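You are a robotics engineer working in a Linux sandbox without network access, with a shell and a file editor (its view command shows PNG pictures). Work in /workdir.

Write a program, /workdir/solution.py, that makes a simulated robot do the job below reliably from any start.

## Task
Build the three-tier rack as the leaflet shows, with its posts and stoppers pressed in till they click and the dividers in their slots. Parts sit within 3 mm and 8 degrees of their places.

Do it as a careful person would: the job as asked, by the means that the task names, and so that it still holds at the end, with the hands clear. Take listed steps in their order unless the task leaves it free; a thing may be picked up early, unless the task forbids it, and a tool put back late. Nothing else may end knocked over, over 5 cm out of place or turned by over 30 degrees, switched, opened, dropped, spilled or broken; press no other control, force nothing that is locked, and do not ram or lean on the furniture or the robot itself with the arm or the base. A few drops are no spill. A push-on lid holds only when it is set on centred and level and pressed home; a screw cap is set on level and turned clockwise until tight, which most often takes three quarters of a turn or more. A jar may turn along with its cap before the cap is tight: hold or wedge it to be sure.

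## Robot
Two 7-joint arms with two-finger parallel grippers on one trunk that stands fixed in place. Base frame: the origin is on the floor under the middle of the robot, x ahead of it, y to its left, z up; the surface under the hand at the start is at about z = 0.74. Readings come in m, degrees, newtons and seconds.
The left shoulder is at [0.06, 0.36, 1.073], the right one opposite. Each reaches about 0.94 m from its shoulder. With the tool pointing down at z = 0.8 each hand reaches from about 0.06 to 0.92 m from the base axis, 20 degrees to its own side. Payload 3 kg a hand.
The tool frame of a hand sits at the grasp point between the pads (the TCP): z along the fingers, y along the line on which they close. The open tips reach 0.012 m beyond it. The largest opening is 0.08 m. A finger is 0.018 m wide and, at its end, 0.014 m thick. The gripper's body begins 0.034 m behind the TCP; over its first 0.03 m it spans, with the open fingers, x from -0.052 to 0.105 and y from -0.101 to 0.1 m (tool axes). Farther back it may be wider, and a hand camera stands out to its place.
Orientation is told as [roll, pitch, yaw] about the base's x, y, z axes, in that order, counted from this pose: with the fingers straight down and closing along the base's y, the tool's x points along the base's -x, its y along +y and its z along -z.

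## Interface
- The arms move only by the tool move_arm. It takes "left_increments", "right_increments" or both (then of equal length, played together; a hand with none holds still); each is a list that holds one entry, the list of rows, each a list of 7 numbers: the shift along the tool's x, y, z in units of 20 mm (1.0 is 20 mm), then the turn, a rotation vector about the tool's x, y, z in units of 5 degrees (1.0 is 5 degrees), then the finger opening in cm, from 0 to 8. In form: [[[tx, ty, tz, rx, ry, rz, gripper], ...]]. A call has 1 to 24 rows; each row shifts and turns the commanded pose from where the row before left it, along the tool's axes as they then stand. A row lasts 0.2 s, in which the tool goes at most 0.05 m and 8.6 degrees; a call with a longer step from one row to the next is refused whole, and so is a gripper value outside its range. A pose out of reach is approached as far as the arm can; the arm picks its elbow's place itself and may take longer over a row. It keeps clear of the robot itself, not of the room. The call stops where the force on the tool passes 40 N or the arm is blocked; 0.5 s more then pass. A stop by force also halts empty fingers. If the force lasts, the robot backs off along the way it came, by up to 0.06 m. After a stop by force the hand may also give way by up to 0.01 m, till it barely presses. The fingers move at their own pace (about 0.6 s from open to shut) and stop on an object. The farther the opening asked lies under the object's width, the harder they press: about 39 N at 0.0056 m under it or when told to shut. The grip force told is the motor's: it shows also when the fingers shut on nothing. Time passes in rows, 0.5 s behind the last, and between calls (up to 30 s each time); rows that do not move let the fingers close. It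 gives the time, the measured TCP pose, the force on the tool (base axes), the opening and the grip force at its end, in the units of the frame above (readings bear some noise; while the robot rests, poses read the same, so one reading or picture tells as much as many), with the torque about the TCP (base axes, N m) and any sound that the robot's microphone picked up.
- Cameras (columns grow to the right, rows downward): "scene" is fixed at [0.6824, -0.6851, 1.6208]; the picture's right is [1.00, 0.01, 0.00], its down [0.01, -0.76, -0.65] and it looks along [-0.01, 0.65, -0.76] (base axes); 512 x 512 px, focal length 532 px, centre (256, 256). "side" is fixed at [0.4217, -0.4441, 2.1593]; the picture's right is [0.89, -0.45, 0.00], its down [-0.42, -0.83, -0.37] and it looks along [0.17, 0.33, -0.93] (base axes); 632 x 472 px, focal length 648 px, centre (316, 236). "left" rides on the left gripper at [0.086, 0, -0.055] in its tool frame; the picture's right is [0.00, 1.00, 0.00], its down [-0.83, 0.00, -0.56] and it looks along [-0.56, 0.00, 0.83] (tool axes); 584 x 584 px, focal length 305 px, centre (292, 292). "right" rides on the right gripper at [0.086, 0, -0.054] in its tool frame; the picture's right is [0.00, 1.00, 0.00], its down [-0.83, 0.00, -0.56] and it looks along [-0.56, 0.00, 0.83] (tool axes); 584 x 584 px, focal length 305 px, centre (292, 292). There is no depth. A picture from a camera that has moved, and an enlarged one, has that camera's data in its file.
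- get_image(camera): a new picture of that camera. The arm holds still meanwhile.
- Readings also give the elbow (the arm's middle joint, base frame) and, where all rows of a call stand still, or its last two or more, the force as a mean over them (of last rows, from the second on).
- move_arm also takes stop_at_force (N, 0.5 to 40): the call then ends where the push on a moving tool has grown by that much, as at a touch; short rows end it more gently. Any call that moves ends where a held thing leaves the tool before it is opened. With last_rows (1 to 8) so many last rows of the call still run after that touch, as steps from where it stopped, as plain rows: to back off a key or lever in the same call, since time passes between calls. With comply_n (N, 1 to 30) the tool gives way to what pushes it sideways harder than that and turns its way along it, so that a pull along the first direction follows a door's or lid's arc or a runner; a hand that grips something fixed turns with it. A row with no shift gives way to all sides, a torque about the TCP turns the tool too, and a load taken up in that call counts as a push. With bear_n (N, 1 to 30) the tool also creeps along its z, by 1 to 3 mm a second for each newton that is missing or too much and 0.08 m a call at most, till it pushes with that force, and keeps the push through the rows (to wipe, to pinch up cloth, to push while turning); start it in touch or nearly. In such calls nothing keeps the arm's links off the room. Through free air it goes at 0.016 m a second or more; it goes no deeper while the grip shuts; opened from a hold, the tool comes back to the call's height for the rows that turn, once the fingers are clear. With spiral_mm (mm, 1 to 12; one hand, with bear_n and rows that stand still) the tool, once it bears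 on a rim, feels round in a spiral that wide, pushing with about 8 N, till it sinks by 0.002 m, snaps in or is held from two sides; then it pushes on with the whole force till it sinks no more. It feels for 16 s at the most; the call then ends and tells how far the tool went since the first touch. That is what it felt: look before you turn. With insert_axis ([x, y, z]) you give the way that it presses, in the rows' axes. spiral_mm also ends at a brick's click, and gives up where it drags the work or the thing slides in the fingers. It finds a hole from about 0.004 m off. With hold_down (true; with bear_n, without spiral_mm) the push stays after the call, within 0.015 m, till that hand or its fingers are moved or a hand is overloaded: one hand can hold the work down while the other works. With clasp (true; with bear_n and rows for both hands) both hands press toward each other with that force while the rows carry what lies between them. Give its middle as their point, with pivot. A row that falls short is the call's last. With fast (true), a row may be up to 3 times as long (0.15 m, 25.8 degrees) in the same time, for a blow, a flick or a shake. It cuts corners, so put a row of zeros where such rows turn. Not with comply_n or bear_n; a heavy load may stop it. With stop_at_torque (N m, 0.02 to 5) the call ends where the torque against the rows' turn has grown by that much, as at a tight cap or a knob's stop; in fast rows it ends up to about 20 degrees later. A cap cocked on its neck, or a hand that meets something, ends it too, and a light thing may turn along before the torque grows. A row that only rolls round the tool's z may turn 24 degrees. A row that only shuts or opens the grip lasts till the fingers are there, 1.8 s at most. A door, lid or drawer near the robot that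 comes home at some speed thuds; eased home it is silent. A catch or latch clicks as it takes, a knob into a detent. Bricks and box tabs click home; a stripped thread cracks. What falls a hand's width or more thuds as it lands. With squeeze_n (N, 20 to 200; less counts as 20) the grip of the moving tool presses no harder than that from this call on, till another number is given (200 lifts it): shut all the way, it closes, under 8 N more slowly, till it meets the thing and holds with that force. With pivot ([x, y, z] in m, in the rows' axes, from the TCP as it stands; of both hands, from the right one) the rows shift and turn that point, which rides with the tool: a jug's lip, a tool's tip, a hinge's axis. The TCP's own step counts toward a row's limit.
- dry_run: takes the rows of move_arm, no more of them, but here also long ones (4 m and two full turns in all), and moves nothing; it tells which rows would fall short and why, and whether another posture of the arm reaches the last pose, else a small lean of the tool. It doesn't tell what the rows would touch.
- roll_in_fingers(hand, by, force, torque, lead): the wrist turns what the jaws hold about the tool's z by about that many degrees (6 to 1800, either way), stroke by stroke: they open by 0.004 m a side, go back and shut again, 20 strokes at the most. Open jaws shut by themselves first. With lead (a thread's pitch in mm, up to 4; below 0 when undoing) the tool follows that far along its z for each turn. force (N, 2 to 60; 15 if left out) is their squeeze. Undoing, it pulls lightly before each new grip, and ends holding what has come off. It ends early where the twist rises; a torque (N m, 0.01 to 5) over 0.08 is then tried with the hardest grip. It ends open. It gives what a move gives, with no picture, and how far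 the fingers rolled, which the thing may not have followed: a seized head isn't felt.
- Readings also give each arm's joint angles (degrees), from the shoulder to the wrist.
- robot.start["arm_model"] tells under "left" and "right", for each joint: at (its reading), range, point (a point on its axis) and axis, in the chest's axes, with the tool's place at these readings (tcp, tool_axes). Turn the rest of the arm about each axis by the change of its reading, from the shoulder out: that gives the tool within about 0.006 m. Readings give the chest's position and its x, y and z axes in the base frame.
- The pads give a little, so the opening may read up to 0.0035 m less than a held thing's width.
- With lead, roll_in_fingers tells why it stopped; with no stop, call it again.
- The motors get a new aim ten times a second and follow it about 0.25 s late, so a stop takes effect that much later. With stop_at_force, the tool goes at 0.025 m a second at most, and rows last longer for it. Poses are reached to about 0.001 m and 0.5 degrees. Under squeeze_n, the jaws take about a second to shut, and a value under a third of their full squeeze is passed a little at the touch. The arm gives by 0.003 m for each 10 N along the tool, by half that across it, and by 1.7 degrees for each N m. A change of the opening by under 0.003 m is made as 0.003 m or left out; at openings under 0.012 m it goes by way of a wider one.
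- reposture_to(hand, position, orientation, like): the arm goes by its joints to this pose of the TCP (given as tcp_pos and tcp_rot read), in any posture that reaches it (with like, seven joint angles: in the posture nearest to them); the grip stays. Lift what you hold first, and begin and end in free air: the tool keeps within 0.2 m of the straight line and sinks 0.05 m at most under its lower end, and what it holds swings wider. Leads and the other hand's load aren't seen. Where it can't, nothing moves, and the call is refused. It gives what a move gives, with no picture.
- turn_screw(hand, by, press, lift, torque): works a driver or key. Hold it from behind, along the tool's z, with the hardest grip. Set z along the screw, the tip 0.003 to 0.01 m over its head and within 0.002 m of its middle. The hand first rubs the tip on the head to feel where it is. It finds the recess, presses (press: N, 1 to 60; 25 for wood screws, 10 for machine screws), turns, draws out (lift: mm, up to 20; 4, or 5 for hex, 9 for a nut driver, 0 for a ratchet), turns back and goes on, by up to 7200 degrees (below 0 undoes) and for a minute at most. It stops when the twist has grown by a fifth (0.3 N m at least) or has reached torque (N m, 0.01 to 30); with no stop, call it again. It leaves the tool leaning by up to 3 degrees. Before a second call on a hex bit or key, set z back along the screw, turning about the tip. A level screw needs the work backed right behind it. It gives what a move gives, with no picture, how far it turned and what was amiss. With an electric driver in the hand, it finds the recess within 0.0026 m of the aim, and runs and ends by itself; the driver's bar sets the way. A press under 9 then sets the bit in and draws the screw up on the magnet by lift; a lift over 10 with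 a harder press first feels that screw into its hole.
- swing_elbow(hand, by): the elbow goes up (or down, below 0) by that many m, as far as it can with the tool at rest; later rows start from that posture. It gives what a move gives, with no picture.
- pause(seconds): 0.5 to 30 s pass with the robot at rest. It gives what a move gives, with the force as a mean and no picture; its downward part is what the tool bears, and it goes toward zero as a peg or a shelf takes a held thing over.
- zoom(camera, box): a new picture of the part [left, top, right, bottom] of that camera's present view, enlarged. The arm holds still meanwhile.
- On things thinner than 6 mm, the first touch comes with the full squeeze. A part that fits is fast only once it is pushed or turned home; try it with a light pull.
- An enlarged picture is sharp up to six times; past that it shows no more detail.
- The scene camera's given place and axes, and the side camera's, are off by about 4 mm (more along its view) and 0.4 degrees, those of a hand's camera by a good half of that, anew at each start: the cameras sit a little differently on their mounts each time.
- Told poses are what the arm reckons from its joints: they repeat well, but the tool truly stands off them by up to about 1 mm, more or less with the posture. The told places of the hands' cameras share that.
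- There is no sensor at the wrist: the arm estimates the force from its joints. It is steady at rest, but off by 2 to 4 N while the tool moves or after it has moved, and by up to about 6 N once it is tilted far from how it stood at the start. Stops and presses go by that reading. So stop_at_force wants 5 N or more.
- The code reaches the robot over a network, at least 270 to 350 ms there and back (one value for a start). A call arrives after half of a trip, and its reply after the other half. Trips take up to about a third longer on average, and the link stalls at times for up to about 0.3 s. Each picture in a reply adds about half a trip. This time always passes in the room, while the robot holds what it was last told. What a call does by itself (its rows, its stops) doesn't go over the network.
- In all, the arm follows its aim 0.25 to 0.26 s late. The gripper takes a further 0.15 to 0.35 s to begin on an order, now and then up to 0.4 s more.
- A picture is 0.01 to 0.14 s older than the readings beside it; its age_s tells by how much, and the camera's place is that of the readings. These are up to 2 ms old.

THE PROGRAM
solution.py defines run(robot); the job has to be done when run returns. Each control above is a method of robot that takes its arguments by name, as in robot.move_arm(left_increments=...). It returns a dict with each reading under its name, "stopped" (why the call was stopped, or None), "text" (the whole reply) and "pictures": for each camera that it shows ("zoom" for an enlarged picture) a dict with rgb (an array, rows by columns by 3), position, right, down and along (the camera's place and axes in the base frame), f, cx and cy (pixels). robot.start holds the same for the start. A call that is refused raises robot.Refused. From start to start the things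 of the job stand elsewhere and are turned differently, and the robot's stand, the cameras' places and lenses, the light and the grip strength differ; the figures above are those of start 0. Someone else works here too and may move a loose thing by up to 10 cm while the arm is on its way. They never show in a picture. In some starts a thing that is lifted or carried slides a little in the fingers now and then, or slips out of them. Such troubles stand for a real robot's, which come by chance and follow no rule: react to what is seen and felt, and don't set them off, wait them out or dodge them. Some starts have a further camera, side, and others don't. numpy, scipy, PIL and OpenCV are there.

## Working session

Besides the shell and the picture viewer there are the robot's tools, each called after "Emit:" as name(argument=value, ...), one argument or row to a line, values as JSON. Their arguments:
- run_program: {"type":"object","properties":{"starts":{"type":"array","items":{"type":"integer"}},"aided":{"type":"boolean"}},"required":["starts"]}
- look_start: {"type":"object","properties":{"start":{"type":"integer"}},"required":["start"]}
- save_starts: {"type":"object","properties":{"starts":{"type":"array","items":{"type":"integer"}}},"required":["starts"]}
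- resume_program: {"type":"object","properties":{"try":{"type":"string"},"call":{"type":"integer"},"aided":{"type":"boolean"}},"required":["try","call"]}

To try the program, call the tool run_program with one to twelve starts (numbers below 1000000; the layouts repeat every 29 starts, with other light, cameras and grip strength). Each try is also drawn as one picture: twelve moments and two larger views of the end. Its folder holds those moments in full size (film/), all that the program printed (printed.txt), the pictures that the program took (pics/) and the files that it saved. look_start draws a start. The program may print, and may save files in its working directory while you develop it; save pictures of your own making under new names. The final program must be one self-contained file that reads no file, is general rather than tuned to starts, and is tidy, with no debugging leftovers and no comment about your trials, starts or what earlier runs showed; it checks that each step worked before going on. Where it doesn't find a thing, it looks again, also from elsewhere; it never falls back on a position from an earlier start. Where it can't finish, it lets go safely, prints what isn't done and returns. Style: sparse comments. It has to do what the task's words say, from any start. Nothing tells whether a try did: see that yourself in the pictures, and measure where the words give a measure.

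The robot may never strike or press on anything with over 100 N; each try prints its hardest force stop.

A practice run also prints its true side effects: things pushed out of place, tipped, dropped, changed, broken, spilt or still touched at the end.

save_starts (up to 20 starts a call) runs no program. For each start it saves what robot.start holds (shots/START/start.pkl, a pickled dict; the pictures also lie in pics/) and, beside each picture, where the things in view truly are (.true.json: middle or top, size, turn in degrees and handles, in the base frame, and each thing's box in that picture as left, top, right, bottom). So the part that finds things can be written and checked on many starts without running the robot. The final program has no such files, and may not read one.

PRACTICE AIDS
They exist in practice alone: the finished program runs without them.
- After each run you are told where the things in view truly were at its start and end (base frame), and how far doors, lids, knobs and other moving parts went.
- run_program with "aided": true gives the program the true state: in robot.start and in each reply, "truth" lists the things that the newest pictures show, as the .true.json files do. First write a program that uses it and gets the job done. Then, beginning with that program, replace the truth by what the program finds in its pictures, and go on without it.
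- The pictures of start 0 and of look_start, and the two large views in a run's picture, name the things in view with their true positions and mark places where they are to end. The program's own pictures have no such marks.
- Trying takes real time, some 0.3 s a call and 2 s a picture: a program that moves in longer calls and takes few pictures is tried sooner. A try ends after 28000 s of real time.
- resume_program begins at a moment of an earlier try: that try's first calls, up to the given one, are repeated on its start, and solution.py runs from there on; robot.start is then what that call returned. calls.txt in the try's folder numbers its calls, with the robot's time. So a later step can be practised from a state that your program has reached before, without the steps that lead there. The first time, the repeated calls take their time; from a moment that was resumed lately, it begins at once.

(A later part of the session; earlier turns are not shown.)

Emit:
run_program(
  starts=[167,170,171,172,173,174,175,176,177,178,179,180],
)

```text
start 167: the program ran to its end; ended at 1105 s after 504 calls; force stops 0; side effects: none; picture: runs/033_start167/film.png
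truly, at the start (base frame, m): lavender rack tray middle [0.745, -0.15, 0.769], turned -90.0 degrees; pink rack tray middle [0.783, 0.115, 0.769], turned -90.0 degrees; teal rack tray middle [0.828, -0.475, 0.769], turned -172.0 degrees; yellow divider middle [0.627, -0.34, 0.769], turned -90.0 degrees; yellow divider middle [0.627, -0.392, 0.769], turned -90.0 degrees; yellow divider middle [0.627, -0.444, 0.769], turned -90.0 degrees; yellow divider middle [0.627, -0.496, 0.769], turned -90.0 degrees; white rack post middle [0.59, 0.205, 0.796], turned 180.0 degrees; white rack post middle [0.59, 0.153, 0.796], turned 180.0 degrees; white rack post middle [0.59, 0.101, 0.796], turned 180.0 degrees; white rack post middle [0.59, 0.049, 0.796], turned 180.0 degrees; white rack post middle [0.645, 0.205, 0.796], turned 180.0 degrees; white rack post middle [0.645, 0.153, 0.796], turned 180.0 degrees; white rack post middle [0.645, 0.101, 0.796], turned 180.0 degrees; white rack post middle [0.645, 0.049, 0.796], turned 180.0 degrees; white corner stopper middle [0.894, -0.142, 0.75], turned -30.0 degrees
truly, at the end (base frame, m): lavender rack tray middle [0.744, -0.152, 0.769], turned -90.0 degrees; pink rack tray middle [0.745, -0.152, 0.874], turned -90.0 degrees; teal rack tray middle [0.745, -0.152, 0.979], turned -90.0 degrees; yellow divider middle [0.745, -0.182, 0.773], turned -90.0 degrees; yellow divider middle [0.744, -0.12, 0.773], turned -90.0 degrees; yellow divider middle [0.745, -0.183, 0.983], turned -90.0 degrees; yellow divider middle [0.745, -0.122, 0.983], turned -90.0 degrees; white rack post middle [0.814, -0.053, 0.926], turned 120.0 degrees; white rack post middle [0.676, -0.251, 0.926], turned -178.0 degrees; white rack post middle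 [0.814, -0.251, 0.926], turned -179.0 degrees; white rack post middle [0.814, -0.25, 0.821], turned -179.0 degrees; white rack post middle [0.675, -0.053, 0.821], turned -178.0 degrees; white rack post middle [0.676, -0.053, 0.926], turned -180.0 degrees; white rack post middle [0.813, -0.052, 0.821], turned 136.0 degrees; white rack post middle [0.676, -0.251, 0.821], turned -179.0 degrees; white corner stopper middle [0.676, -0.053, 1.002], turned 109.0 degrees
Trying again, as the white stopper slipped out.
The rack is built.

start 170: the program ran to its end; ended at 1222 s after 539 calls; force stops 0; side effects: none; picture: runs/033_start170/film.png
truly, at the start (base frame, m): lavender rack tray middle [0.734, -0.043, 0.769], turned -91.0 degrees; pink rack tray middle [0.793, 0.291, 0.769], turned 1.0 degrees; teal rack tray middle [0.774, -0.309, 0.769], turned -91.0 degrees; yellow divider middle [0.613, -0.231, 0.769], turned -91.0 degrees; yellow divider middle [0.612, -0.283, 0.769], turned -91.0 degrees; yellow divider middle [0.611, -0.335, 0.769], turned -91.0 degrees; yellow divider middle [0.61, -0.387, 0.769], turned -91.0 degrees; white rack post middle [0.585, 0.314, 0.796], turned 179.0 degrees; white rack post middle [0.584, 0.262, 0.796], turned 179.0 degrees; white rack post middle [0.583, 0.21, 0.796], turned 179.0 degrees; white rack post middle [0.582, 0.158, 0.796], turned 179.0 degrees; white rack post middle [0.64, 0.313, 0.796], turned 179.0 degrees; white rack post middle [0.639, 0.261, 0.796], turned 179.0 degrees; white rack post middle [0.638, 0.209, 0.796], turned 179.0 degrees; white rack post middle [0.637, 0.157, 0.796], turned 179.0 degrees; white corner stopper middle [0.543, -0.189, 0.76], turned 75.0 degrees
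truly, at the end (base frame, m): lavender rack tray middle [0.741, -0.037, 0.769], turned -90.0 degrees; pink rack tray middle [0.741, -0.037, 0.874], turned -90.0 degrees; teal rack tray middle [0.741, -0.037, 0.979], turned -91.0 degrees; yellow divider middle [0.74, -0.068, 0.773], turned -90.0 degrees; yellow divider middle [0.74, -0.007, 0.773], turned -90.0 degrees; yellow divider middle [0.74, -0.068, 0.983], turned -90.0 degrees; yellow divider middle [0.741, -0.006, 0.983], turned -91.0 degrees; white rack post middle [0.671, -0.136, 0.821], turned -162.0 degrees; white rack post middle [0.672, 0.062, 0.821], turned 177.0 degrees; white rack post middle [0.673, 0.062, 0.926], turned 179.0 degrees; white rack post middle [0.809, -0.137, 0.821], turned 179.0 degrees; white rack post middle [0.81, 0.061, 0.821], turned -152.0 degrees; white rack post middle [0.811, 0.061, 0.926], turned -153.0 degrees; white rack post middle [0.672, -0.136, 0.926], turned 178.0 degrees; white rack post middle [0.81, -0.137, 0.926], turned 165.0 degrees; white corner stopper middle [0.671, -0.136, 1.002], turned -124.0 degrees
Trying again, as the white stopper does not lie as it seemed.
Trying again, as the teal tray is not where it was.
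The rack is built.

start 171: the program ran to its end; ended at 1021 s after 469 calls; force stops 0; side effects: none; picture: runs/033_start171/film.png
truly, at the start (base frame, m): lavender rack tray middle [0.748, -0.003, 0.769], turned 162.0 degrees; pink rack tray middle [0.768, 0.274, 0.769], turned -90.0 degrees; teal rack tray middle [0.775, -0.308, 0.769], turned 98.0 degrees; yellow divider middle [0.61, -0.18, 0.769], turned -90.0 degrees; yellow divider middle [0.61, -0.232, 0.769], turned -90.0 degrees; yellow divider middle [0.61, -0.284, 0.769], turned -90.0 degrees; yellow divider middle [0.609, -0.336, 0.769], turned -90.0 degrees; white rack post middle [0.575, 0.365, 0.796], turned 180.0 degrees; white rack post middle [0.575, 0.313, 0.796], turned 180.0 degrees; white rack post middle [0.575, 0.261, 0.796], turned 180.0 degrees; white rack post middle [0.575, 0.209, 0.796], turned 180.0 degrees; white rack post middle [0.63, 0.365, 0.796], turned 180.0 degrees; white rack post middle [0.63, 0.313, 0.796], turned 180.0 degrees; white rack post middle [0.63, 0.261, 0.796], turned 180.0 degrees; white rack post middle [0.63, 0.209, 0.796], turned 180.0 degrees; white corner stopper middle [0.574, 0.039, 0.767], turned 126.0 degrees
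truly, at the end (base frame, m): lavender rack tray middle [0.687, 0.009, 0.769], turned 90.0 degrees; pink rack tray middle [0.686, 0.009, 0.874], turned -90.0 degrees; teal rack tray middle [0.686, 0.01, 0.979], turned 90.0 degrees; yellow divider middle [0.687, -0.022, 0.773], turned -90.0 degrees; yellow divider middle [0.687, 0.04, 0.773], turned -90.0 degrees; yellow divider middle [0.686, -0.02, 0.983], turned -90.0 degrees; yellow divider middle [0.687, 0.041, 0.983], turned -90.0 degrees; white rack post middle [0.617, -0.09, 0.821], turned -180.0 degrees; white rack post middle [0.755, -0.09, 0.926], turned -90.0 degrees; white rack post middle [0.617, -0.089, 0.926], turned 179.0 degrees; white rack post middle [0.755, -0.09, 0.821], turned -179.0 degrees; white rack post middle [0.756, 0.108, 0.821], turned 180.0 degrees; white rack post middle [0.618, 0.108, 0.821], turned 176.0 degrees; white rack post middle [0.756, 0.108, 0.926], turned 180.0 degrees; white rack post middle [0.618, 0.109, 0.926], turned -180.0 degrees; white corner stopper middle [0.756, 0.109, 1.002], turned 127.0 degrees
The rack is built.

start 172: the program ran to its end; ended at 1243 s after 593 calls; force stops 0; side effects: none; picture: runs/033_start172/film.png
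truly, at the start (base frame, m): lavender rack tray middle [0.821, 0.002, 0.769], turned -18.0 degrees; pink rack tray middle [0.842, 0.272, 0.769], turned -93.0 degrees; teal rack tray middle [0.824, -0.258, 0.769], turned -93.0 degrees; yellow divider middle [0.665, -0.175, 0.769], turned -93.0 degrees; yellow divider middle [0.663, -0.227, 0.769], turned -93.0 degrees; yellow divider middle [0.66, -0.279, 0.769], turned -93.0 degrees; yellow divider middle [0.658, -0.331, 0.769], turned -93.0 degrees; white rack post middle [0.653, 0.371, 0.796], turned 177.0 degrees; white rack post middle [0.651, 0.319, 0.796], turned 177.0 degrees; white rack post middle [0.648, 0.267, 0.796], turned 177.0 degrees; white rack post middle [0.646, 0.215, 0.796], turned 177.0 degrees; white rack post middle [0.708, 0.368, 0.796], turned 177.0 degrees; white rack post middle [0.706, 0.316, 0.796], turned 177.0 degrees; white rack post middle [0.703, 0.264, 0.796], turned 177.0 degrees; white rack post middle [0.701, 0.212, 0.796], turned 177.0 degrees; white corner stopper middle [0.607, -0.094, 0.76], turned 97.0 degrees
truly, at the end (base frame, m): lavender rack tray middle [0.75, 0.015, 0.769], turned -94.0 degrees; pink rack tray middle [0.751, 0.015, 0.874], turned -94.0 degrees; teal rack tray middle [0.751, 0.016, 0.979], turned -94.0 degrees; yellow divider middle [0.748, -0.017, 0.773], turned -94.0 degrees; yellow divider middle [0.752, 0.045, 0.773], turned 86.0 degrees; yellow divider middle [0.749, -0.016, 0.983], turned 86.0 degrees; yellow divider middle [0.753, 0.046, 0.983], turned 86.0 degrees; white rack post middle [0.675, -0.08, 0.821], turned 172.0 degrees; white rack post middle [0.813, -0.088, 0.926], turned -172.0 degrees; white rack post middle [0.826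, 0.109, 0.926], turned -157.0 degrees; white rack post middle [0.813, -0.089, 0.821], turned 173.0 degrees; white rack post middle [0.826, 0.109, 0.821], turned 175.0 degrees; white rack post middle [0.688, 0.118, 0.821], turned 173.0 degrees; white rack post middle [0.675, -0.079, 0.926], turned 172.0 degrees; white rack post middle [0.688, 0.118, 0.926], turned 174.0 degrees; white corner stopper middle [0.689, 0.119, 1.002], turned 53.0 degrees
Trying again, as the yellow divider slipped out.
The rack is built.

start 173: the program ran to its end; ended at 1237 s after 578 calls; force stops 0; side effects: none; picture: runs/033_start173/film.png
truly, at the start (base frame, m): lavender rack tray middle [0.862, 0.063, 0.769], turned -39.0 degrees; pink rack tray middle [0.882, 0.333, 0.769], turned -92.0 degrees; teal rack tray middle [0.875, -0.197, 0.769], turned -92.0 degrees; yellow divider middle [0.714, -0.118, 0.769], turned -92.0 degrees; yellow divider middle [0.713, -0.17, 0.769], turned -92.0 degrees; yellow divider middle [0.711, -0.222, 0.769], turned -92.0 degrees; yellow divider middle [0.71, -0.274, 0.769], turned -92.0 degrees; white rack post middle [0.692, 0.428, 0.796], turned 178.0 degrees; white rack post middle [0.691, 0.376, 0.796], turned 178.0 degrees; white rack post middle [0.689, 0.324, 0.796], turned 178.0 degrees; white rack post middle [0.688, 0.272, 0.796], turned 178.0 degrees; white rack post middle [0.747, 0.427, 0.796], turned 178.0 degrees; white rack post middle [0.746, 0.375, 0.796], turned 178.0 degrees; white rack post middle [0.744, 0.323, 0.796], turned 178.0 degrees; white rack post middle [0.743, 0.271, 0.796], turned 178.0 degrees; white corner stopper middle [0.683, 0.202, 0.76], turned -19.0 degrees
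truly, at the end (base frame, m): lavender rack tray middle [0.797, 0.069, 0.769], turned -92.0 degrees; pink rack tray middle [0.797, 0.07, 0.874], turned -92.0 degrees; teal rack tray middle [0.798, 0.07, 0.979], turned -91.0 degrees; yellow divider middle [0.795, 0.038, 0.773], turned -92.0 degrees; yellow divider middle [0.797, 0.1, 0.773], turned -92.0 degrees; yellow divider middle [0.797, 0.039, 0.983], turned 89.0 degrees; yellow divider middle [0.799, 0.102, 0.983], turned 88.0 degrees; white rack post middle [0.863, -0.032, 0.821], turned -169.0 degrees; white rack post middle [0.725, -0.028, 0.821], turned 176.0 degrees; white rack post middle [0.863, -0.031, 0.926], turned -154.0 degrees; white rack post middle [0.725, -0.028, 0.926], turned 177.0 degrees; white rack post middle [0.869, 0.166, 0.821], turned -154.0 degrees; white rack post middle [0.731, 0.17, 0.821], turned 178.0 degrees; white rack post middle [0.869, 0.167, 0.926], turned -153.0 degrees; white rack post middle [0.731, 0.17, 0.926], turned 177.0 degrees; white corner stopper middle [0.726, -0.027, 1.002], turned -108.0 degrees
Trying again, as the white stopper slipped out.
Trying again, as the white stopper is not where it was.
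The rack is built.

start 174: the program ran to its end; ended at 1238 s after 549 calls; force stops 0; side effects: none; picture: runs/033_start174/film.png
truly, at the start (base frame, m): lavender rack tray middle [0.77, 0.013, 0.769], turned -90.0 degrees; pink rack tray middle [0.874, 0.336, 0.769], turned 172.0 degrees; teal rack tray middle [0.815, -0.251, 0.769], turned -90.0 degrees; yellow divider middle [0.652, -0.177, 0.769], turned -90.0 degrees; yellow divider middle [0.652, -0.229, 0.769], turned -90.0 degrees; yellow divider middle [0.652, -0.281, 0.769], turned -90.0 degrees; yellow divider middle [0.653, -0.333, 0.769], turned -90.0 degrees; white rack post middle [0.614, 0.368, 0.796], turned -180.0 degrees; white rack post middle [0.614, 0.316, 0.796], turned -180.0 degrees; white rack post middle [0.614, 0.264, 0.796], turned -180.0 degrees; white rack post middle [0.614, 0.212, 0.796], turned -180.0 degrees; white rack post middle [0.669, 0.368, 0.796], turned -180.0 degrees; white rack post middle [0.669, 0.316, 0.796], turned -180.0 degrees; white rack post middle [0.669, 0.264, 0.796], turned -180.0 degrees; white rack post middle [0.669, 0.212, 0.796], turned -180.0 degrees; white corner stopper middle [0.581, -0.029, 0.76], turned -13.0 degrees
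truly, at the end (base frame, m): lavender rack tray middle [0.77, 0.012, 0.769], turned -91.0 degrees; pink rack tray middle [0.77, 0.012, 0.874], turned 90.0 degrees; teal rack tray middle [0.77, 0.011, 0.979], turned -90.0 degrees; yellow divider middle [0.77, -0.02, 0.773], turned -90.0 degrees; yellow divider middle [0.77, 0.043, 0.773], turned 89.0 degrees; yellow divider middle [0.77, -0.019, 0.983], turned 90.0 degrees; yellow divider middle [0.771, 0.043, 0.983], turned 90.0 degrees; white rack post middle [0.84, 0.11, 0.821], turned -152.0 degrees; white rack post middle [0.84, 0.11, 0.926], turned -75.0 degrees; white rack post middle [0.702, 0.111, 0.926], turned 180.0 degrees; white rack post middle [0.838, -0.088, 0.821], turned 179.0 degrees; white rack post middle [0.7, -0.086, 0.821], turned -119.0 degrees; white rack post middle [0.702, 0.112, 0.821], turned -179.0 degrees; white rack post middle [0.701, -0.087, 0.926], turned 180.0 degrees; white rack post middle [0.839, -0.088, 0.926], turned 149.0 degrees; white corner stopper middle [0.702, 0.11, 1.002], turned 130.0 degrees
Trying again, as the white stopper is not where it was.
The rack is built.

start 175: the program ran to its end; ended at 1219 s after 568 calls; force stops 0; side effects: none; picture: runs/033_start175/film.png
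truly, at the start (base frame, m): lavender rack tray middle [0.839, -0.089, 0.769], turned -91.0 degrees; pink rack tray middle [0.886, 0.22, 0.769], turned -76.0 degrees; teal rack tray middle [0.88, -0.355, 0.769], turned -91.0 degrees; yellow divider middle [0.718, -0.277, 0.769], turned -91.0 degrees; yellow divider middle [0.717, -0.329, 0.769], turned -91.0 degrees; yellow divider middle [0.716, -0.381, 0.769], turned -91.0 degrees; yellow divider middle [0.715, -0.433, 0.769], turned -91.0 degrees; white rack post middle [0.69, 0.269, 0.796], turned 179.0 degrees; white rack post middle [0.689, 0.217, 0.796], turned 179.0 degrees; white rack post middle [0.689, 0.165, 0.796], turned 179.0 degrees; white rack post middle [0.688, 0.113, 0.796], turned 179.0 degrees; white rack post middle [0.745, 0.268, 0.796], turned 179.0 degrees; white rack post middle [0.744, 0.216, 0.796], turned 179.0 degrees; white rack post middle [0.744, 0.164, 0.796], turned 179.0 degrees; white rack post middle [0.743, 0.112, 0.796], turned 179.0 degrees; white corner stopper middle [0.703, -0.208, 0.76], turned 41.0 degrees
truly, at the end (base frame, m): lavender rack tray middle [0.798, -0.028, 0.769], turned -92.0 degrees; pink rack tray middle [0.799, -0.029, 0.874], turned -91.0 degrees; teal rack tray middle [0.799, -0.028, 0.979], turned -91.0 degrees; yellow divider middle [0.798, -0.059, 0.773], turned -92.0 degrees; yellow divider middle [0.799, 0.002, 0.773], turned -92.0 degrees; yellow divider middle [0.798, -0.059, 0.983], turned -91.0 degrees; yellow divider middle [0.799, 0.003, 0.983], turned 89.0 degrees; white rack post middle [0.727, -0.126, 0.821], turned 175.0 degrees; white rack post middle [0.87, 0.069, 0.926], turned 133.0 degrees; white rack post middle [0.865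, -0.129, 0.926], turned -168.0 degrees; white rack post middle [0.87, 0.069, 0.821], turned 147.0 degrees; white rack post middle [0.732, 0.072, 0.821], turned 178.0 degrees; white rack post middle [0.727, -0.126, 0.926], turned 178.0 degrees; white rack post middle [0.732, 0.072, 0.926], turned 177.0 degrees; white rack post middle [0.865, -0.129, 0.821], turned 177.0 degrees; white corner stopper middle [0.866, -0.129, 1.002], turned -139.0 degrees
Trying again, as the white stopper does not lie as it seemed.
The rack is built.

start 176: the program ran to its end; ended at 1291 s after 624 calls; force stops 0; side effects: none; picture: runs/033_start176/film.png
truly, at the start (base frame, m): lavender rack tray middle [0.828, 0.001, 0.769], turned -58.0 degrees; pink rack tray middle [0.883, 0.343, 0.769], turned 172.0 degrees; teal rack tray middle [0.84, -0.265, 0.769], turned -90.0 degrees; yellow divider middle [0.677, -0.19, 0.769], turned -90.0 degrees; yellow divider middle [0.677, -0.242, 0.769], turned -90.0 degrees; yellow divider middle [0.677, -0.294, 0.769], turned -90.0 degrees; yellow divider middle [0.677, -0.346, 0.769], turned -90.0 degrees; white rack post middle [0.64, 0.355, 0.796], turned 180.0 degrees; white rack post middle [0.64, 0.303, 0.796], turned 180.0 degrees; white rack post middle [0.64, 0.251, 0.796], turned 180.0 degrees; white rack post middle [0.64, 0.199, 0.796], turned 180.0 degrees; white rack post middle [0.695, 0.355, 0.796], turned 180.0 degrees; white rack post middle [0.695, 0.303, 0.796], turned 180.0 degrees; white rack post middle [0.695, 0.251, 0.796], turned 180.0 degrees; white rack post middle [0.695, 0.199, 0.796], turned 180.0 degrees; white corner stopper middle [0.754, 0.221, 0.76], turned 94.0 degrees
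truly, at the end (base frame, m): lavender rack tray middle [0.752, 0.022, 0.769], turned -89.0 degrees; pink rack tray middle [0.752, 0.022, 0.874], turned 91.0 degrees; teal rack tray middle [0.751, 0.022, 0.979], turned -89.0 degrees; yellow divider middle [0.753, -0.009, 0.773], turned -89.0 degrees; yellow divider middle [0.751, 0.053, 0.773], turned 91.0 degrees; yellow divider middle [0.752, -0.009, 0.983], turned -89.0 degrees; yellow divider middle [0.751, 0.053, 0.983], turned 91.0 degrees; white rack post middle [0.685, -0.079, 0.821], turned -179.0 degrees; white rack post middle [0.823, -0.075, 0.926], turned -89.0 degrees; white rack post middle [0.685, -0.078, 0.926], turned 179.0 degrees; white rack post middle [0.823, -0.076, 0.821], turned 166.0 degrees; white rack post middle [0.819, 0.122, 0.821], turned -179.0 degrees; white rack post middle [0.681, 0.119, 0.821], turned -177.0 degrees; white rack post middle [0.818, 0.123, 0.926], turned -163.0 degrees; white rack post middle [0.68, 0.12, 0.926], turned 180.0 degrees; white corner stopper middle [0.818, 0.123, 1.002], turned 140.0 degrees
Trying again, as the yellow divider slipped out.
Trying again, as the white stopper does not go into its place.
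The rack is built.

start 177: the program ran to its end; ended at 1363 s after 606 calls; force stops 0; side effects: none; picture: runs/033_start177/film.png
truly, at the start (base frame, m): lavender rack tray middle [0.753, -0.121, 0.769], turned 81.0 degrees; pink rack tray middle [0.769, 0.137, 0.769], turned -90.0 degrees; teal rack tray middle [0.773, -0.393, 0.769], turned -90.0 degrees; yellow divider middle [0.61, -0.317, 0.769], turned -90.0 degrees; yellow divider middle [0.61, -0.369, 0.769], turned -90.0 degrees; yellow divider middle [0.61, -0.421, 0.769], turned -90.0 degrees; yellow divider middle [0.609, -0.473, 0.769], turned -90.0 degrees; white rack post middle [0.576, 0.229, 0.796], turned 180.0 degrees; white rack post middle [0.576, 0.177, 0.796], turned 180.0 degrees; white rack post middle [0.576, 0.125, 0.796], turned 180.0 degrees; white rack post middle [0.575, 0.073, 0.796], turned 180.0 degrees; white rack post middle [0.631, 0.228, 0.796], turned 180.0 degrees; white rack post middle [0.631, 0.176, 0.796], turned 180.0 degrees; white rack post middle [0.631, 0.124, 0.796], turned 180.0 degrees; white rack post middle [0.63, 0.072, 0.796], turned 180.0 degrees; white corner stopper middle [0.583, -0.005, 0.76], turned 146.0 degrees
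truly, at the end (base frame, m): lavender rack tray middle [0.755, -0.121, 0.769], turned 81.0 degrees; pink rack tray middle [0.755, -0.121, 0.874], turned -99.0 degrees; teal rack tray middle [0.755, -0.122, 0.979], turned -99.0 degrees; yellow divider middle [0.75, -0.151, 0.773], turned -99.0 degrees; yellow divider middle [0.76, -0.09, 0.773], turned -99.0 degrees; yellow divider middle [0.75, -0.153, 0.983], turned -99.0 degrees; yellow divider middle [0.761, -0.092, 0.983], turned -99.0 degrees; white rack post middle [0.702, -0.012, 0.821], turned -177.0 degrees; white rack post middle [0.671, -0.208, 0.926], turned -172.0 degrees; white rack post middle [0.671, -0.207, 0.821], turned 169.0 degrees; white rack post middle [0.807, -0.229, 0.821], turned 174.0 degrees; white rack post middle [0.703, -0.013, 0.926], turned -176.0 degrees; white rack post middle [0.839, -0.034, 0.926], turned 126.0 degrees; white rack post middle [0.808, -0.23, 0.926], turned 171.0 degrees; white rack post middle [0.839, -0.034, 0.821], turned 140.0 degrees; white corner stopper middle [0.672, -0.209, 1.002], turned -158.0 degrees
Trying again, as the yellow divider slipped out.
Trying again, as the yellow divider slipped out.
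Trying again, as no stopper can be brought to its place.
Trying again, as no stopper can be brought to its place.
Trying again, as no stopper can be brought to its place.
Trying again, as no stopper can be brought to its place.
Trying again, as no stopper can be brought to its place.
Trying again, as no stopper can be brought to its place.
Trying again, as no stopper can be brought to its place.
Trying again, as no stopper can be brought to its place.
Trying again, as no stopper can be brought to its place.
The rack is not finished, as no stopper can be brought to its place. Still missing: a stopper on the teal tray.

start 178: the program ran to its end; ended at 1304 s after 616 calls; force stops 0; side effects: none; picture: runs/033_start178/film.png
truly, at the start (base frame, m): lavender rack tray middle [0.734, -0.05, 0.769], turned -89.0 degrees; pink rack tray middle [0.77, 0.215, 0.769], turned -89.0 degrees; teal rack tray middle [0.853, -0.37, 0.769], turned -5.0 degrees; yellow divider middle [0.618, -0.241, 0.769], turned -89.0 degrees; yellow divider middle [0.619, -0.293, 0.769], turned -89.0 degrees; yellow divider middle [0.619, -0.345, 0.769], turned -89.0 degrees; yellow divider middle [0.62, -0.397, 0.769], turned -89.0 degrees; white rack post middle [0.576, 0.303, 0.796], turned -179.0 degrees; white rack post middle [0.577, 0.251, 0.796], turned -179.0 degrees; white rack post middle [0.577, 0.199, 0.796], turned -179.0 degrees; white rack post middle [0.578, 0.147, 0.796], turned -179.0 degrees; white rack post middle [0.631, 0.304, 0.796], turned -179.0 degrees; white rack post middle [0.632, 0.252, 0.796], turned -179.0 degrees; white rack post middle [0.632, 0.2, 0.796], turned -179.0 degrees; white rack post middle [0.633, 0.148, 0.796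], turned -179.0 degrees; white corner stopper middle [0.63, -0.196, 0.76], turned -64.0 degrees
truly, at the end (base frame, m): lavender rack tray middle [0.735, -0.051, 0.769], turned -89.0 degrees; pink rack tray middle [0.735, -0.05, 0.874], turned -89.0 degrees; teal rack tray middle [0.735, -0.05, 0.979], turned 91.0 degrees; yellow divider middle [0.736, -0.082, 0.773], turned -89.0 degrees; yellow divider middle [0.735, -0.019, 0.773], turned -89.0 degrees; yellow divider middle [0.736, -0.08, 0.983], turned -89.0 degrees; yellow divider middle [0.734, -0.019, 0.983], turned -89.0 degrees; white rack post middle [0.668, -0.151, 0.821], turned -149.0 degrees; white rack post middle [0.802, 0.05, 0.926], turned -87.0 degrees; white rack post middle [0.668, -0.151, 0.926], turned -113.0 degrees; white rack post middle [0.806, -0.148, 0.821], turned -177.0 degrees; white rack post middle [0.802, 0.05, 0.821], turned -165.0 degrees; white rack post middle [0.664, 0.047, 0.821], turned 180.0 degrees; white rack post middle [0.664, 0.047, 0.926], turned -176.0 degrees; white rack post middle [0.806, -0.148, 0.926], turned 168.0 degrees; white corner stopper middle [0.806, -0.147, 1.002], turned -86.0 degrees
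Trying again, as the white stopper does not go into its place.
The rack is built.

start 179: the program ran to its end; ended at 1156 s after 540 calls; force stops 0; side effects: none; picture: runs/033_start179/film.png
truly, at the start (base frame, m): lavender rack tray middle [0.735, -0.071, 0.769], turned -90.0 degrees; pink rack tray middle [0.775, 0.194, 0.769], turned -90.0 degrees; teal rack tray middle [0.779, -0.336, 0.769], turned -90.0 degrees; yellow divider middle [0.616, -0.261, 0.769], turned -90.0 degrees; yellow divider middle [0.616, -0.313, 0.769], turned -90.0 degrees; yellow divider middle [0.616, -0.365, 0.769], turned -90.0 degrees; yellow divider middle [0.616, -0.417, 0.769], turned -90.0 degrees; white rack post middle [0.582, 0.285, 0.796], turned 180.0 degrees; white rack post middle [0.582, 0.233, 0.796], turned 180.0 degrees; white rack post middle [0.582, 0.181, 0.796], turned 180.0 degrees; white rack post middle [0.581, 0.129, 0.796], turned 180.0 degrees; white rack post middle [0.637, 0.284, 0.796], turned 180.0 degrees; white rack post middle [0.637, 0.232, 0.796], turned 180.0 degrees; white rack post middle [0.637, 0.18, 0.796], turned 180.0 degrees; white rack post middle [0.636, 0.128, 0.796], turned 180.0 degrees; white corner stopper middle [0.618, -0.026, 0.76], turned 73.0 degrees
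truly, at the end (base frame, m): lavender rack tray middle [0.735, -0.071, 0.769], turned -90.0 degrees; pink rack tray middle [0.736, -0.072, 0.874], turned -90.0 degrees; teal rack tray middle [0.736, -0.072, 0.979], turned -91.0 degrees; yellow divider middle [0.734, -0.103, 0.773], turned -90.0 degrees; yellow divider middle [0.735, -0.04, 0.773], turned -90.0 degrees; yellow divider middle [0.735, -0.102, 0.983], turned -91.0 degrees; yellow divider middle [0.736, -0.041, 0.983], turned -91.0 degrees; white rack post middle [0.667, 0.028, 0.821], turned -180.0 degrees; white rack post middle [0.666, -0.17, 0.926], turned -161.0 degrees; white rack post middle [0.804, -0.171, 0.926], turned 179.0 degrees; white rack post middle [0.803, -0.171, 0.821], turned -179.0 degrees; white rack post middle [0.805, 0.027, 0.821], turned -153.0 degrees; white rack post middle [0.805, 0.027, 0.926], turned -76.0 degrees; white rack post middle [0.667, 0.028, 0.926], turned 180.0 degrees; white rack post middle [0.665, -0.17, 0.821], turned 179.0 degrees; white corner stopper middle [0.665, -0.17, 1.002], turned 173.0 degrees
The rack is built.

start 180: the program ran to its end; ended at 1100 s after 535 calls; force stops 0; side effects: none; picture: runs/033_start180/film.png
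truly, at the start (base frame, m): lavender rack tray middle [0.813, -0.065, 0.769], turned 89.0 degrees; pink rack tray middle [0.777, 0.226, 0.769], turned -89.0 degrees; teal rack tray middle [0.789, -0.304, 0.769], turned -89.0 degrees; yellow divider middle [0.625, -0.231, 0.769], turned -89.0 degrees; yellow divider middle [0.626, -0.283, 0.769], turned -89.0 degrees; yellow divider middle [0.626, -0.335, 0.769], turned -89.0 degrees; yellow divider middle [0.627, -0.387, 0.769], turned -89.0 degrees; white rack post middle [0.583, 0.314, 0.796], turned -179.0 degrees; white rack post middle [0.583, 0.262, 0.796], turned -179.0 degrees; white rack post middle [0.584, 0.21, 0.796], turned -179.0 degrees; white rack post middle [0.584, 0.158, 0.796], turned -179.0 degrees; white rack post middle [0.638, 0.314, 0.796], turned -179.0 degrees; white rack post middle [0.638, 0.262, 0.796], turned -179.0 degrees; white rack post middle [0.639, 0.21, 0.796], turned -179.0 degrees; white rack post middle [0.639, 0.158, 0.796], turned -179.0 degrees; white corner stopper middle [0.625, 0.041, 0.76], turned 76.0 degrees
truly, at the end (base frame, m): lavender rack tray middle [0.701, -0.038, 0.769], turned 90.0 degrees; pink rack tray middle [0.701, -0.038, 0.874], turned -90.0 degrees; teal rack tray middle [0.701, -0.038, 0.979], turned -90.0 degrees; yellow divider middle [0.701, -0.069, 0.773], turned -90.0 degrees; yellow divider middle [0.7, -0.007, 0.773], turned -90.0 degrees; yellow divider middle [0.702, -0.068, 0.983], turned -89.0 degrees; yellow divider middle [0.701, -0.007, 0.983], turned -90.0 degrees; white rack post middle [0.632, -0.137, 0.821], turned 179.0 degrees; white rack post middle [0.77, 0.061, 0.926], turned -162.0 degrees; white rack post middle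 [0.632, 0.061, 0.926], turned -178.0 degrees; white rack post middle [0.77, -0.137, 0.821], turned 178.0 degrees; white rack post middle [0.77, 0.061, 0.821], turned 178.0 degrees; white rack post middle [0.632, 0.061, 0.821], turned -178.0 degrees; white rack post middle [0.632, -0.137, 0.926], turned -178.0 degrees; white rack post middle [0.77, -0.137, 0.926], turned -179.0 degrees; white corner stopper middle [0.632, 0.061, 1.002], turned -2.0 degrees
Trying again, as the white stopper is not where it was.
The rack is built.
```

View /workdir/runs/033_start177/film.png

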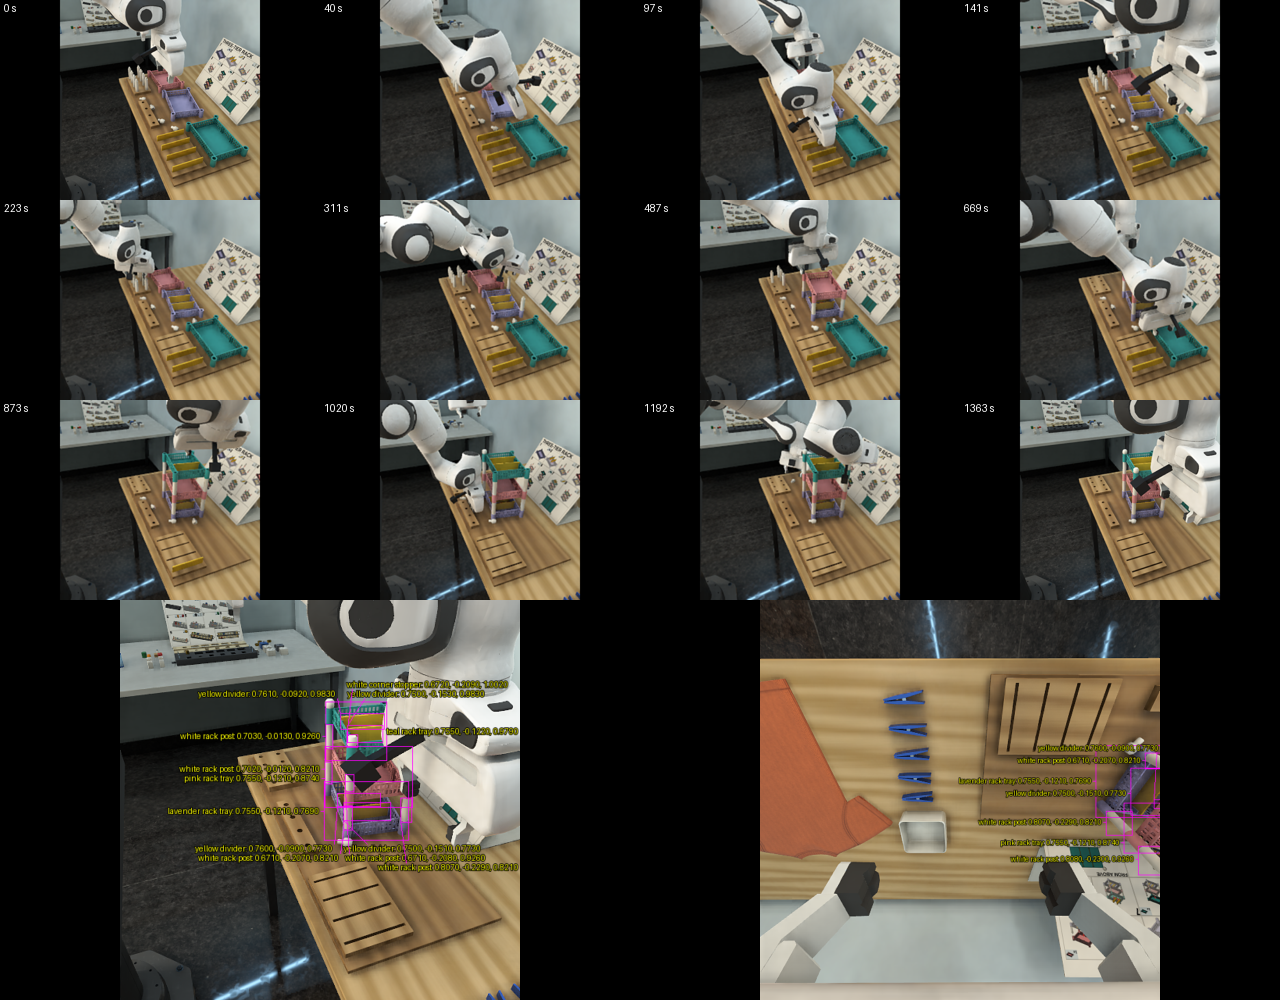

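```bash
cd /workdir && ls runs/033_start177 runs/033_start177/film && ls runs/033_start177/pics | wc -l && tail -60 runs/033_start177/calls.txt | cut -c1-170; cat t_track.py
```

```text
runs/033_start177:
calls.txt
film
film.png
pics
printed.txt
solution.py

runs/033_start177/film:
00_0s.png
01_40s.png
02_97s.png
03_141s.png
04_223s.png
05_311s.png
06_487s.png
07_669s.png
08_873s.png
09_1020s.png
10_1192s.png
11_1363s.png
270
547 1175.0 s move_arm
548 1176.6 s move_arm
549 1177.7 s move_arm
550 1180.2 s move_arm
551 1181.2 s move_arm
552 1182.5 s move_arm
553 1184.3 s move_arm
554 1185.6 s move_arm
555 1186.8 s move_arm
556 1187.2 s get_image
557 1192.3 s move_arm
558 1194.0 s reposture_to
559 1194.3 s get_image
560 1196.0 s move_arm
561 1197.3 s move_arm
562 1198.3 s move_arm
563 1200.6 s move_arm
564 1202.5 s move_arm
565 1204.1 s move_arm
566 1208.3 s move_arm
567 1209.8 s reposture_to
568 1215.5 s move_arm
569 1217.1 s reposture_to
570 1221.6 s move_arm
571 1221.9 s get_image
572 1222.4 s zoom
573 1224.0 s move_arm
574 1227.1 s move_arm
575 1230.2 s move_arm
576 1231.5 s move_arm
577 1233.1 s move_arm
578 1257.8 s move_arm
579 1261.1 s move_arm
580 1261.4 s get_image
581 1265.6 s move_arm
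582 1265.9 s get_image
583 1270.7 s move_arm
584 1271.0 s get_image
585 1275.5 s move_arm
586 1275.9 s get_image
587 1280.2 s move_arm
588 1281.7 s reposture_to
589 1282.1 s get_image
590 1286.6 s move_arm
591 1287.0 s get_image
592 1309.6 s move_arm
593 1310.0 s get_image
594 1314.2 s move_arm
595 1314.6 s get_image
596 1319.0 s move_arm
597 1319.3 s get_image
598 1323.7 s move_arm
599 1324.0 s get_image
600 1328.5 s move_arm
601 1328.8 s get_image
602 1333.2 s move_arm
603 1333.5 s get_image
604 1357.4 s move_arm
605 1361.2 s move_arm
606 1362.8 s reposture_to
import sys,json,glob,numpy as np,cv2
d=sys.argv[1]; cx,cy=map(float,sys.argv[2:4]); half=float(sys.argv[4]) if len(sys.argv)>4 else .1
lo,hi=(int(sys.argv[5]),int(sys.argv[6])) if len(sys.argv)>5 else (0,9999)
n=150; g=np.linspace(half,-half,n); P=np.stack(np.broadcast_arrays(cx+g[:,None],cy+g[None],.76),-1)
tiles=[]
for f in sorted(glob.glob(d+'/pics/*.json')):
    k=int(f.split('/')[-1].split('_')[0])
    if 'true' in f or not lo<=k<=hi: continue
    c=json.load(open(f))
    if 'along' not in c: continue
    q=P-np.array(c['position']); z=q@c['along']; u=c['cx']+c['f']*(q@c['right'])/z; v=c['cy']+c['f']*(q@c['down'])/z
    im=cv2.imread(glob.glob(f[:-5]+'.[pj][np]g')[0])
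    if z.min()<=0 or not (0<u[n//2,n//2]<im.shape[1] and 0<v[n//2,n//2]<im.shape[0]): continue
    t=cv2.remap(im,u.astype('f4'),v.astype('f4'),cv2.INTER_LINEAR); cv2.putText(t,f.split('/')[-1][:-5],(2,12),0,.4,(0,255,0)); tiles.append(t)
while len(tiles)%10: tiles.append(tiles[0]*0)
cv2.imwrite('/tmp/track.jpg',np.vstack([np.hstack(tiles[i:i+10]) for i in range(0,len(tiles),10)]))
print(len(tiles))
```

```bash
cd /workdir && python3 t_track.py runs/033_start177 0.66 -0.19 0.1 && python3 -c "
from PIL import Image; im=Image.open('/tmp/track.jpg'); print(im.size)"
```

```text
80
(1500, 1200)
```

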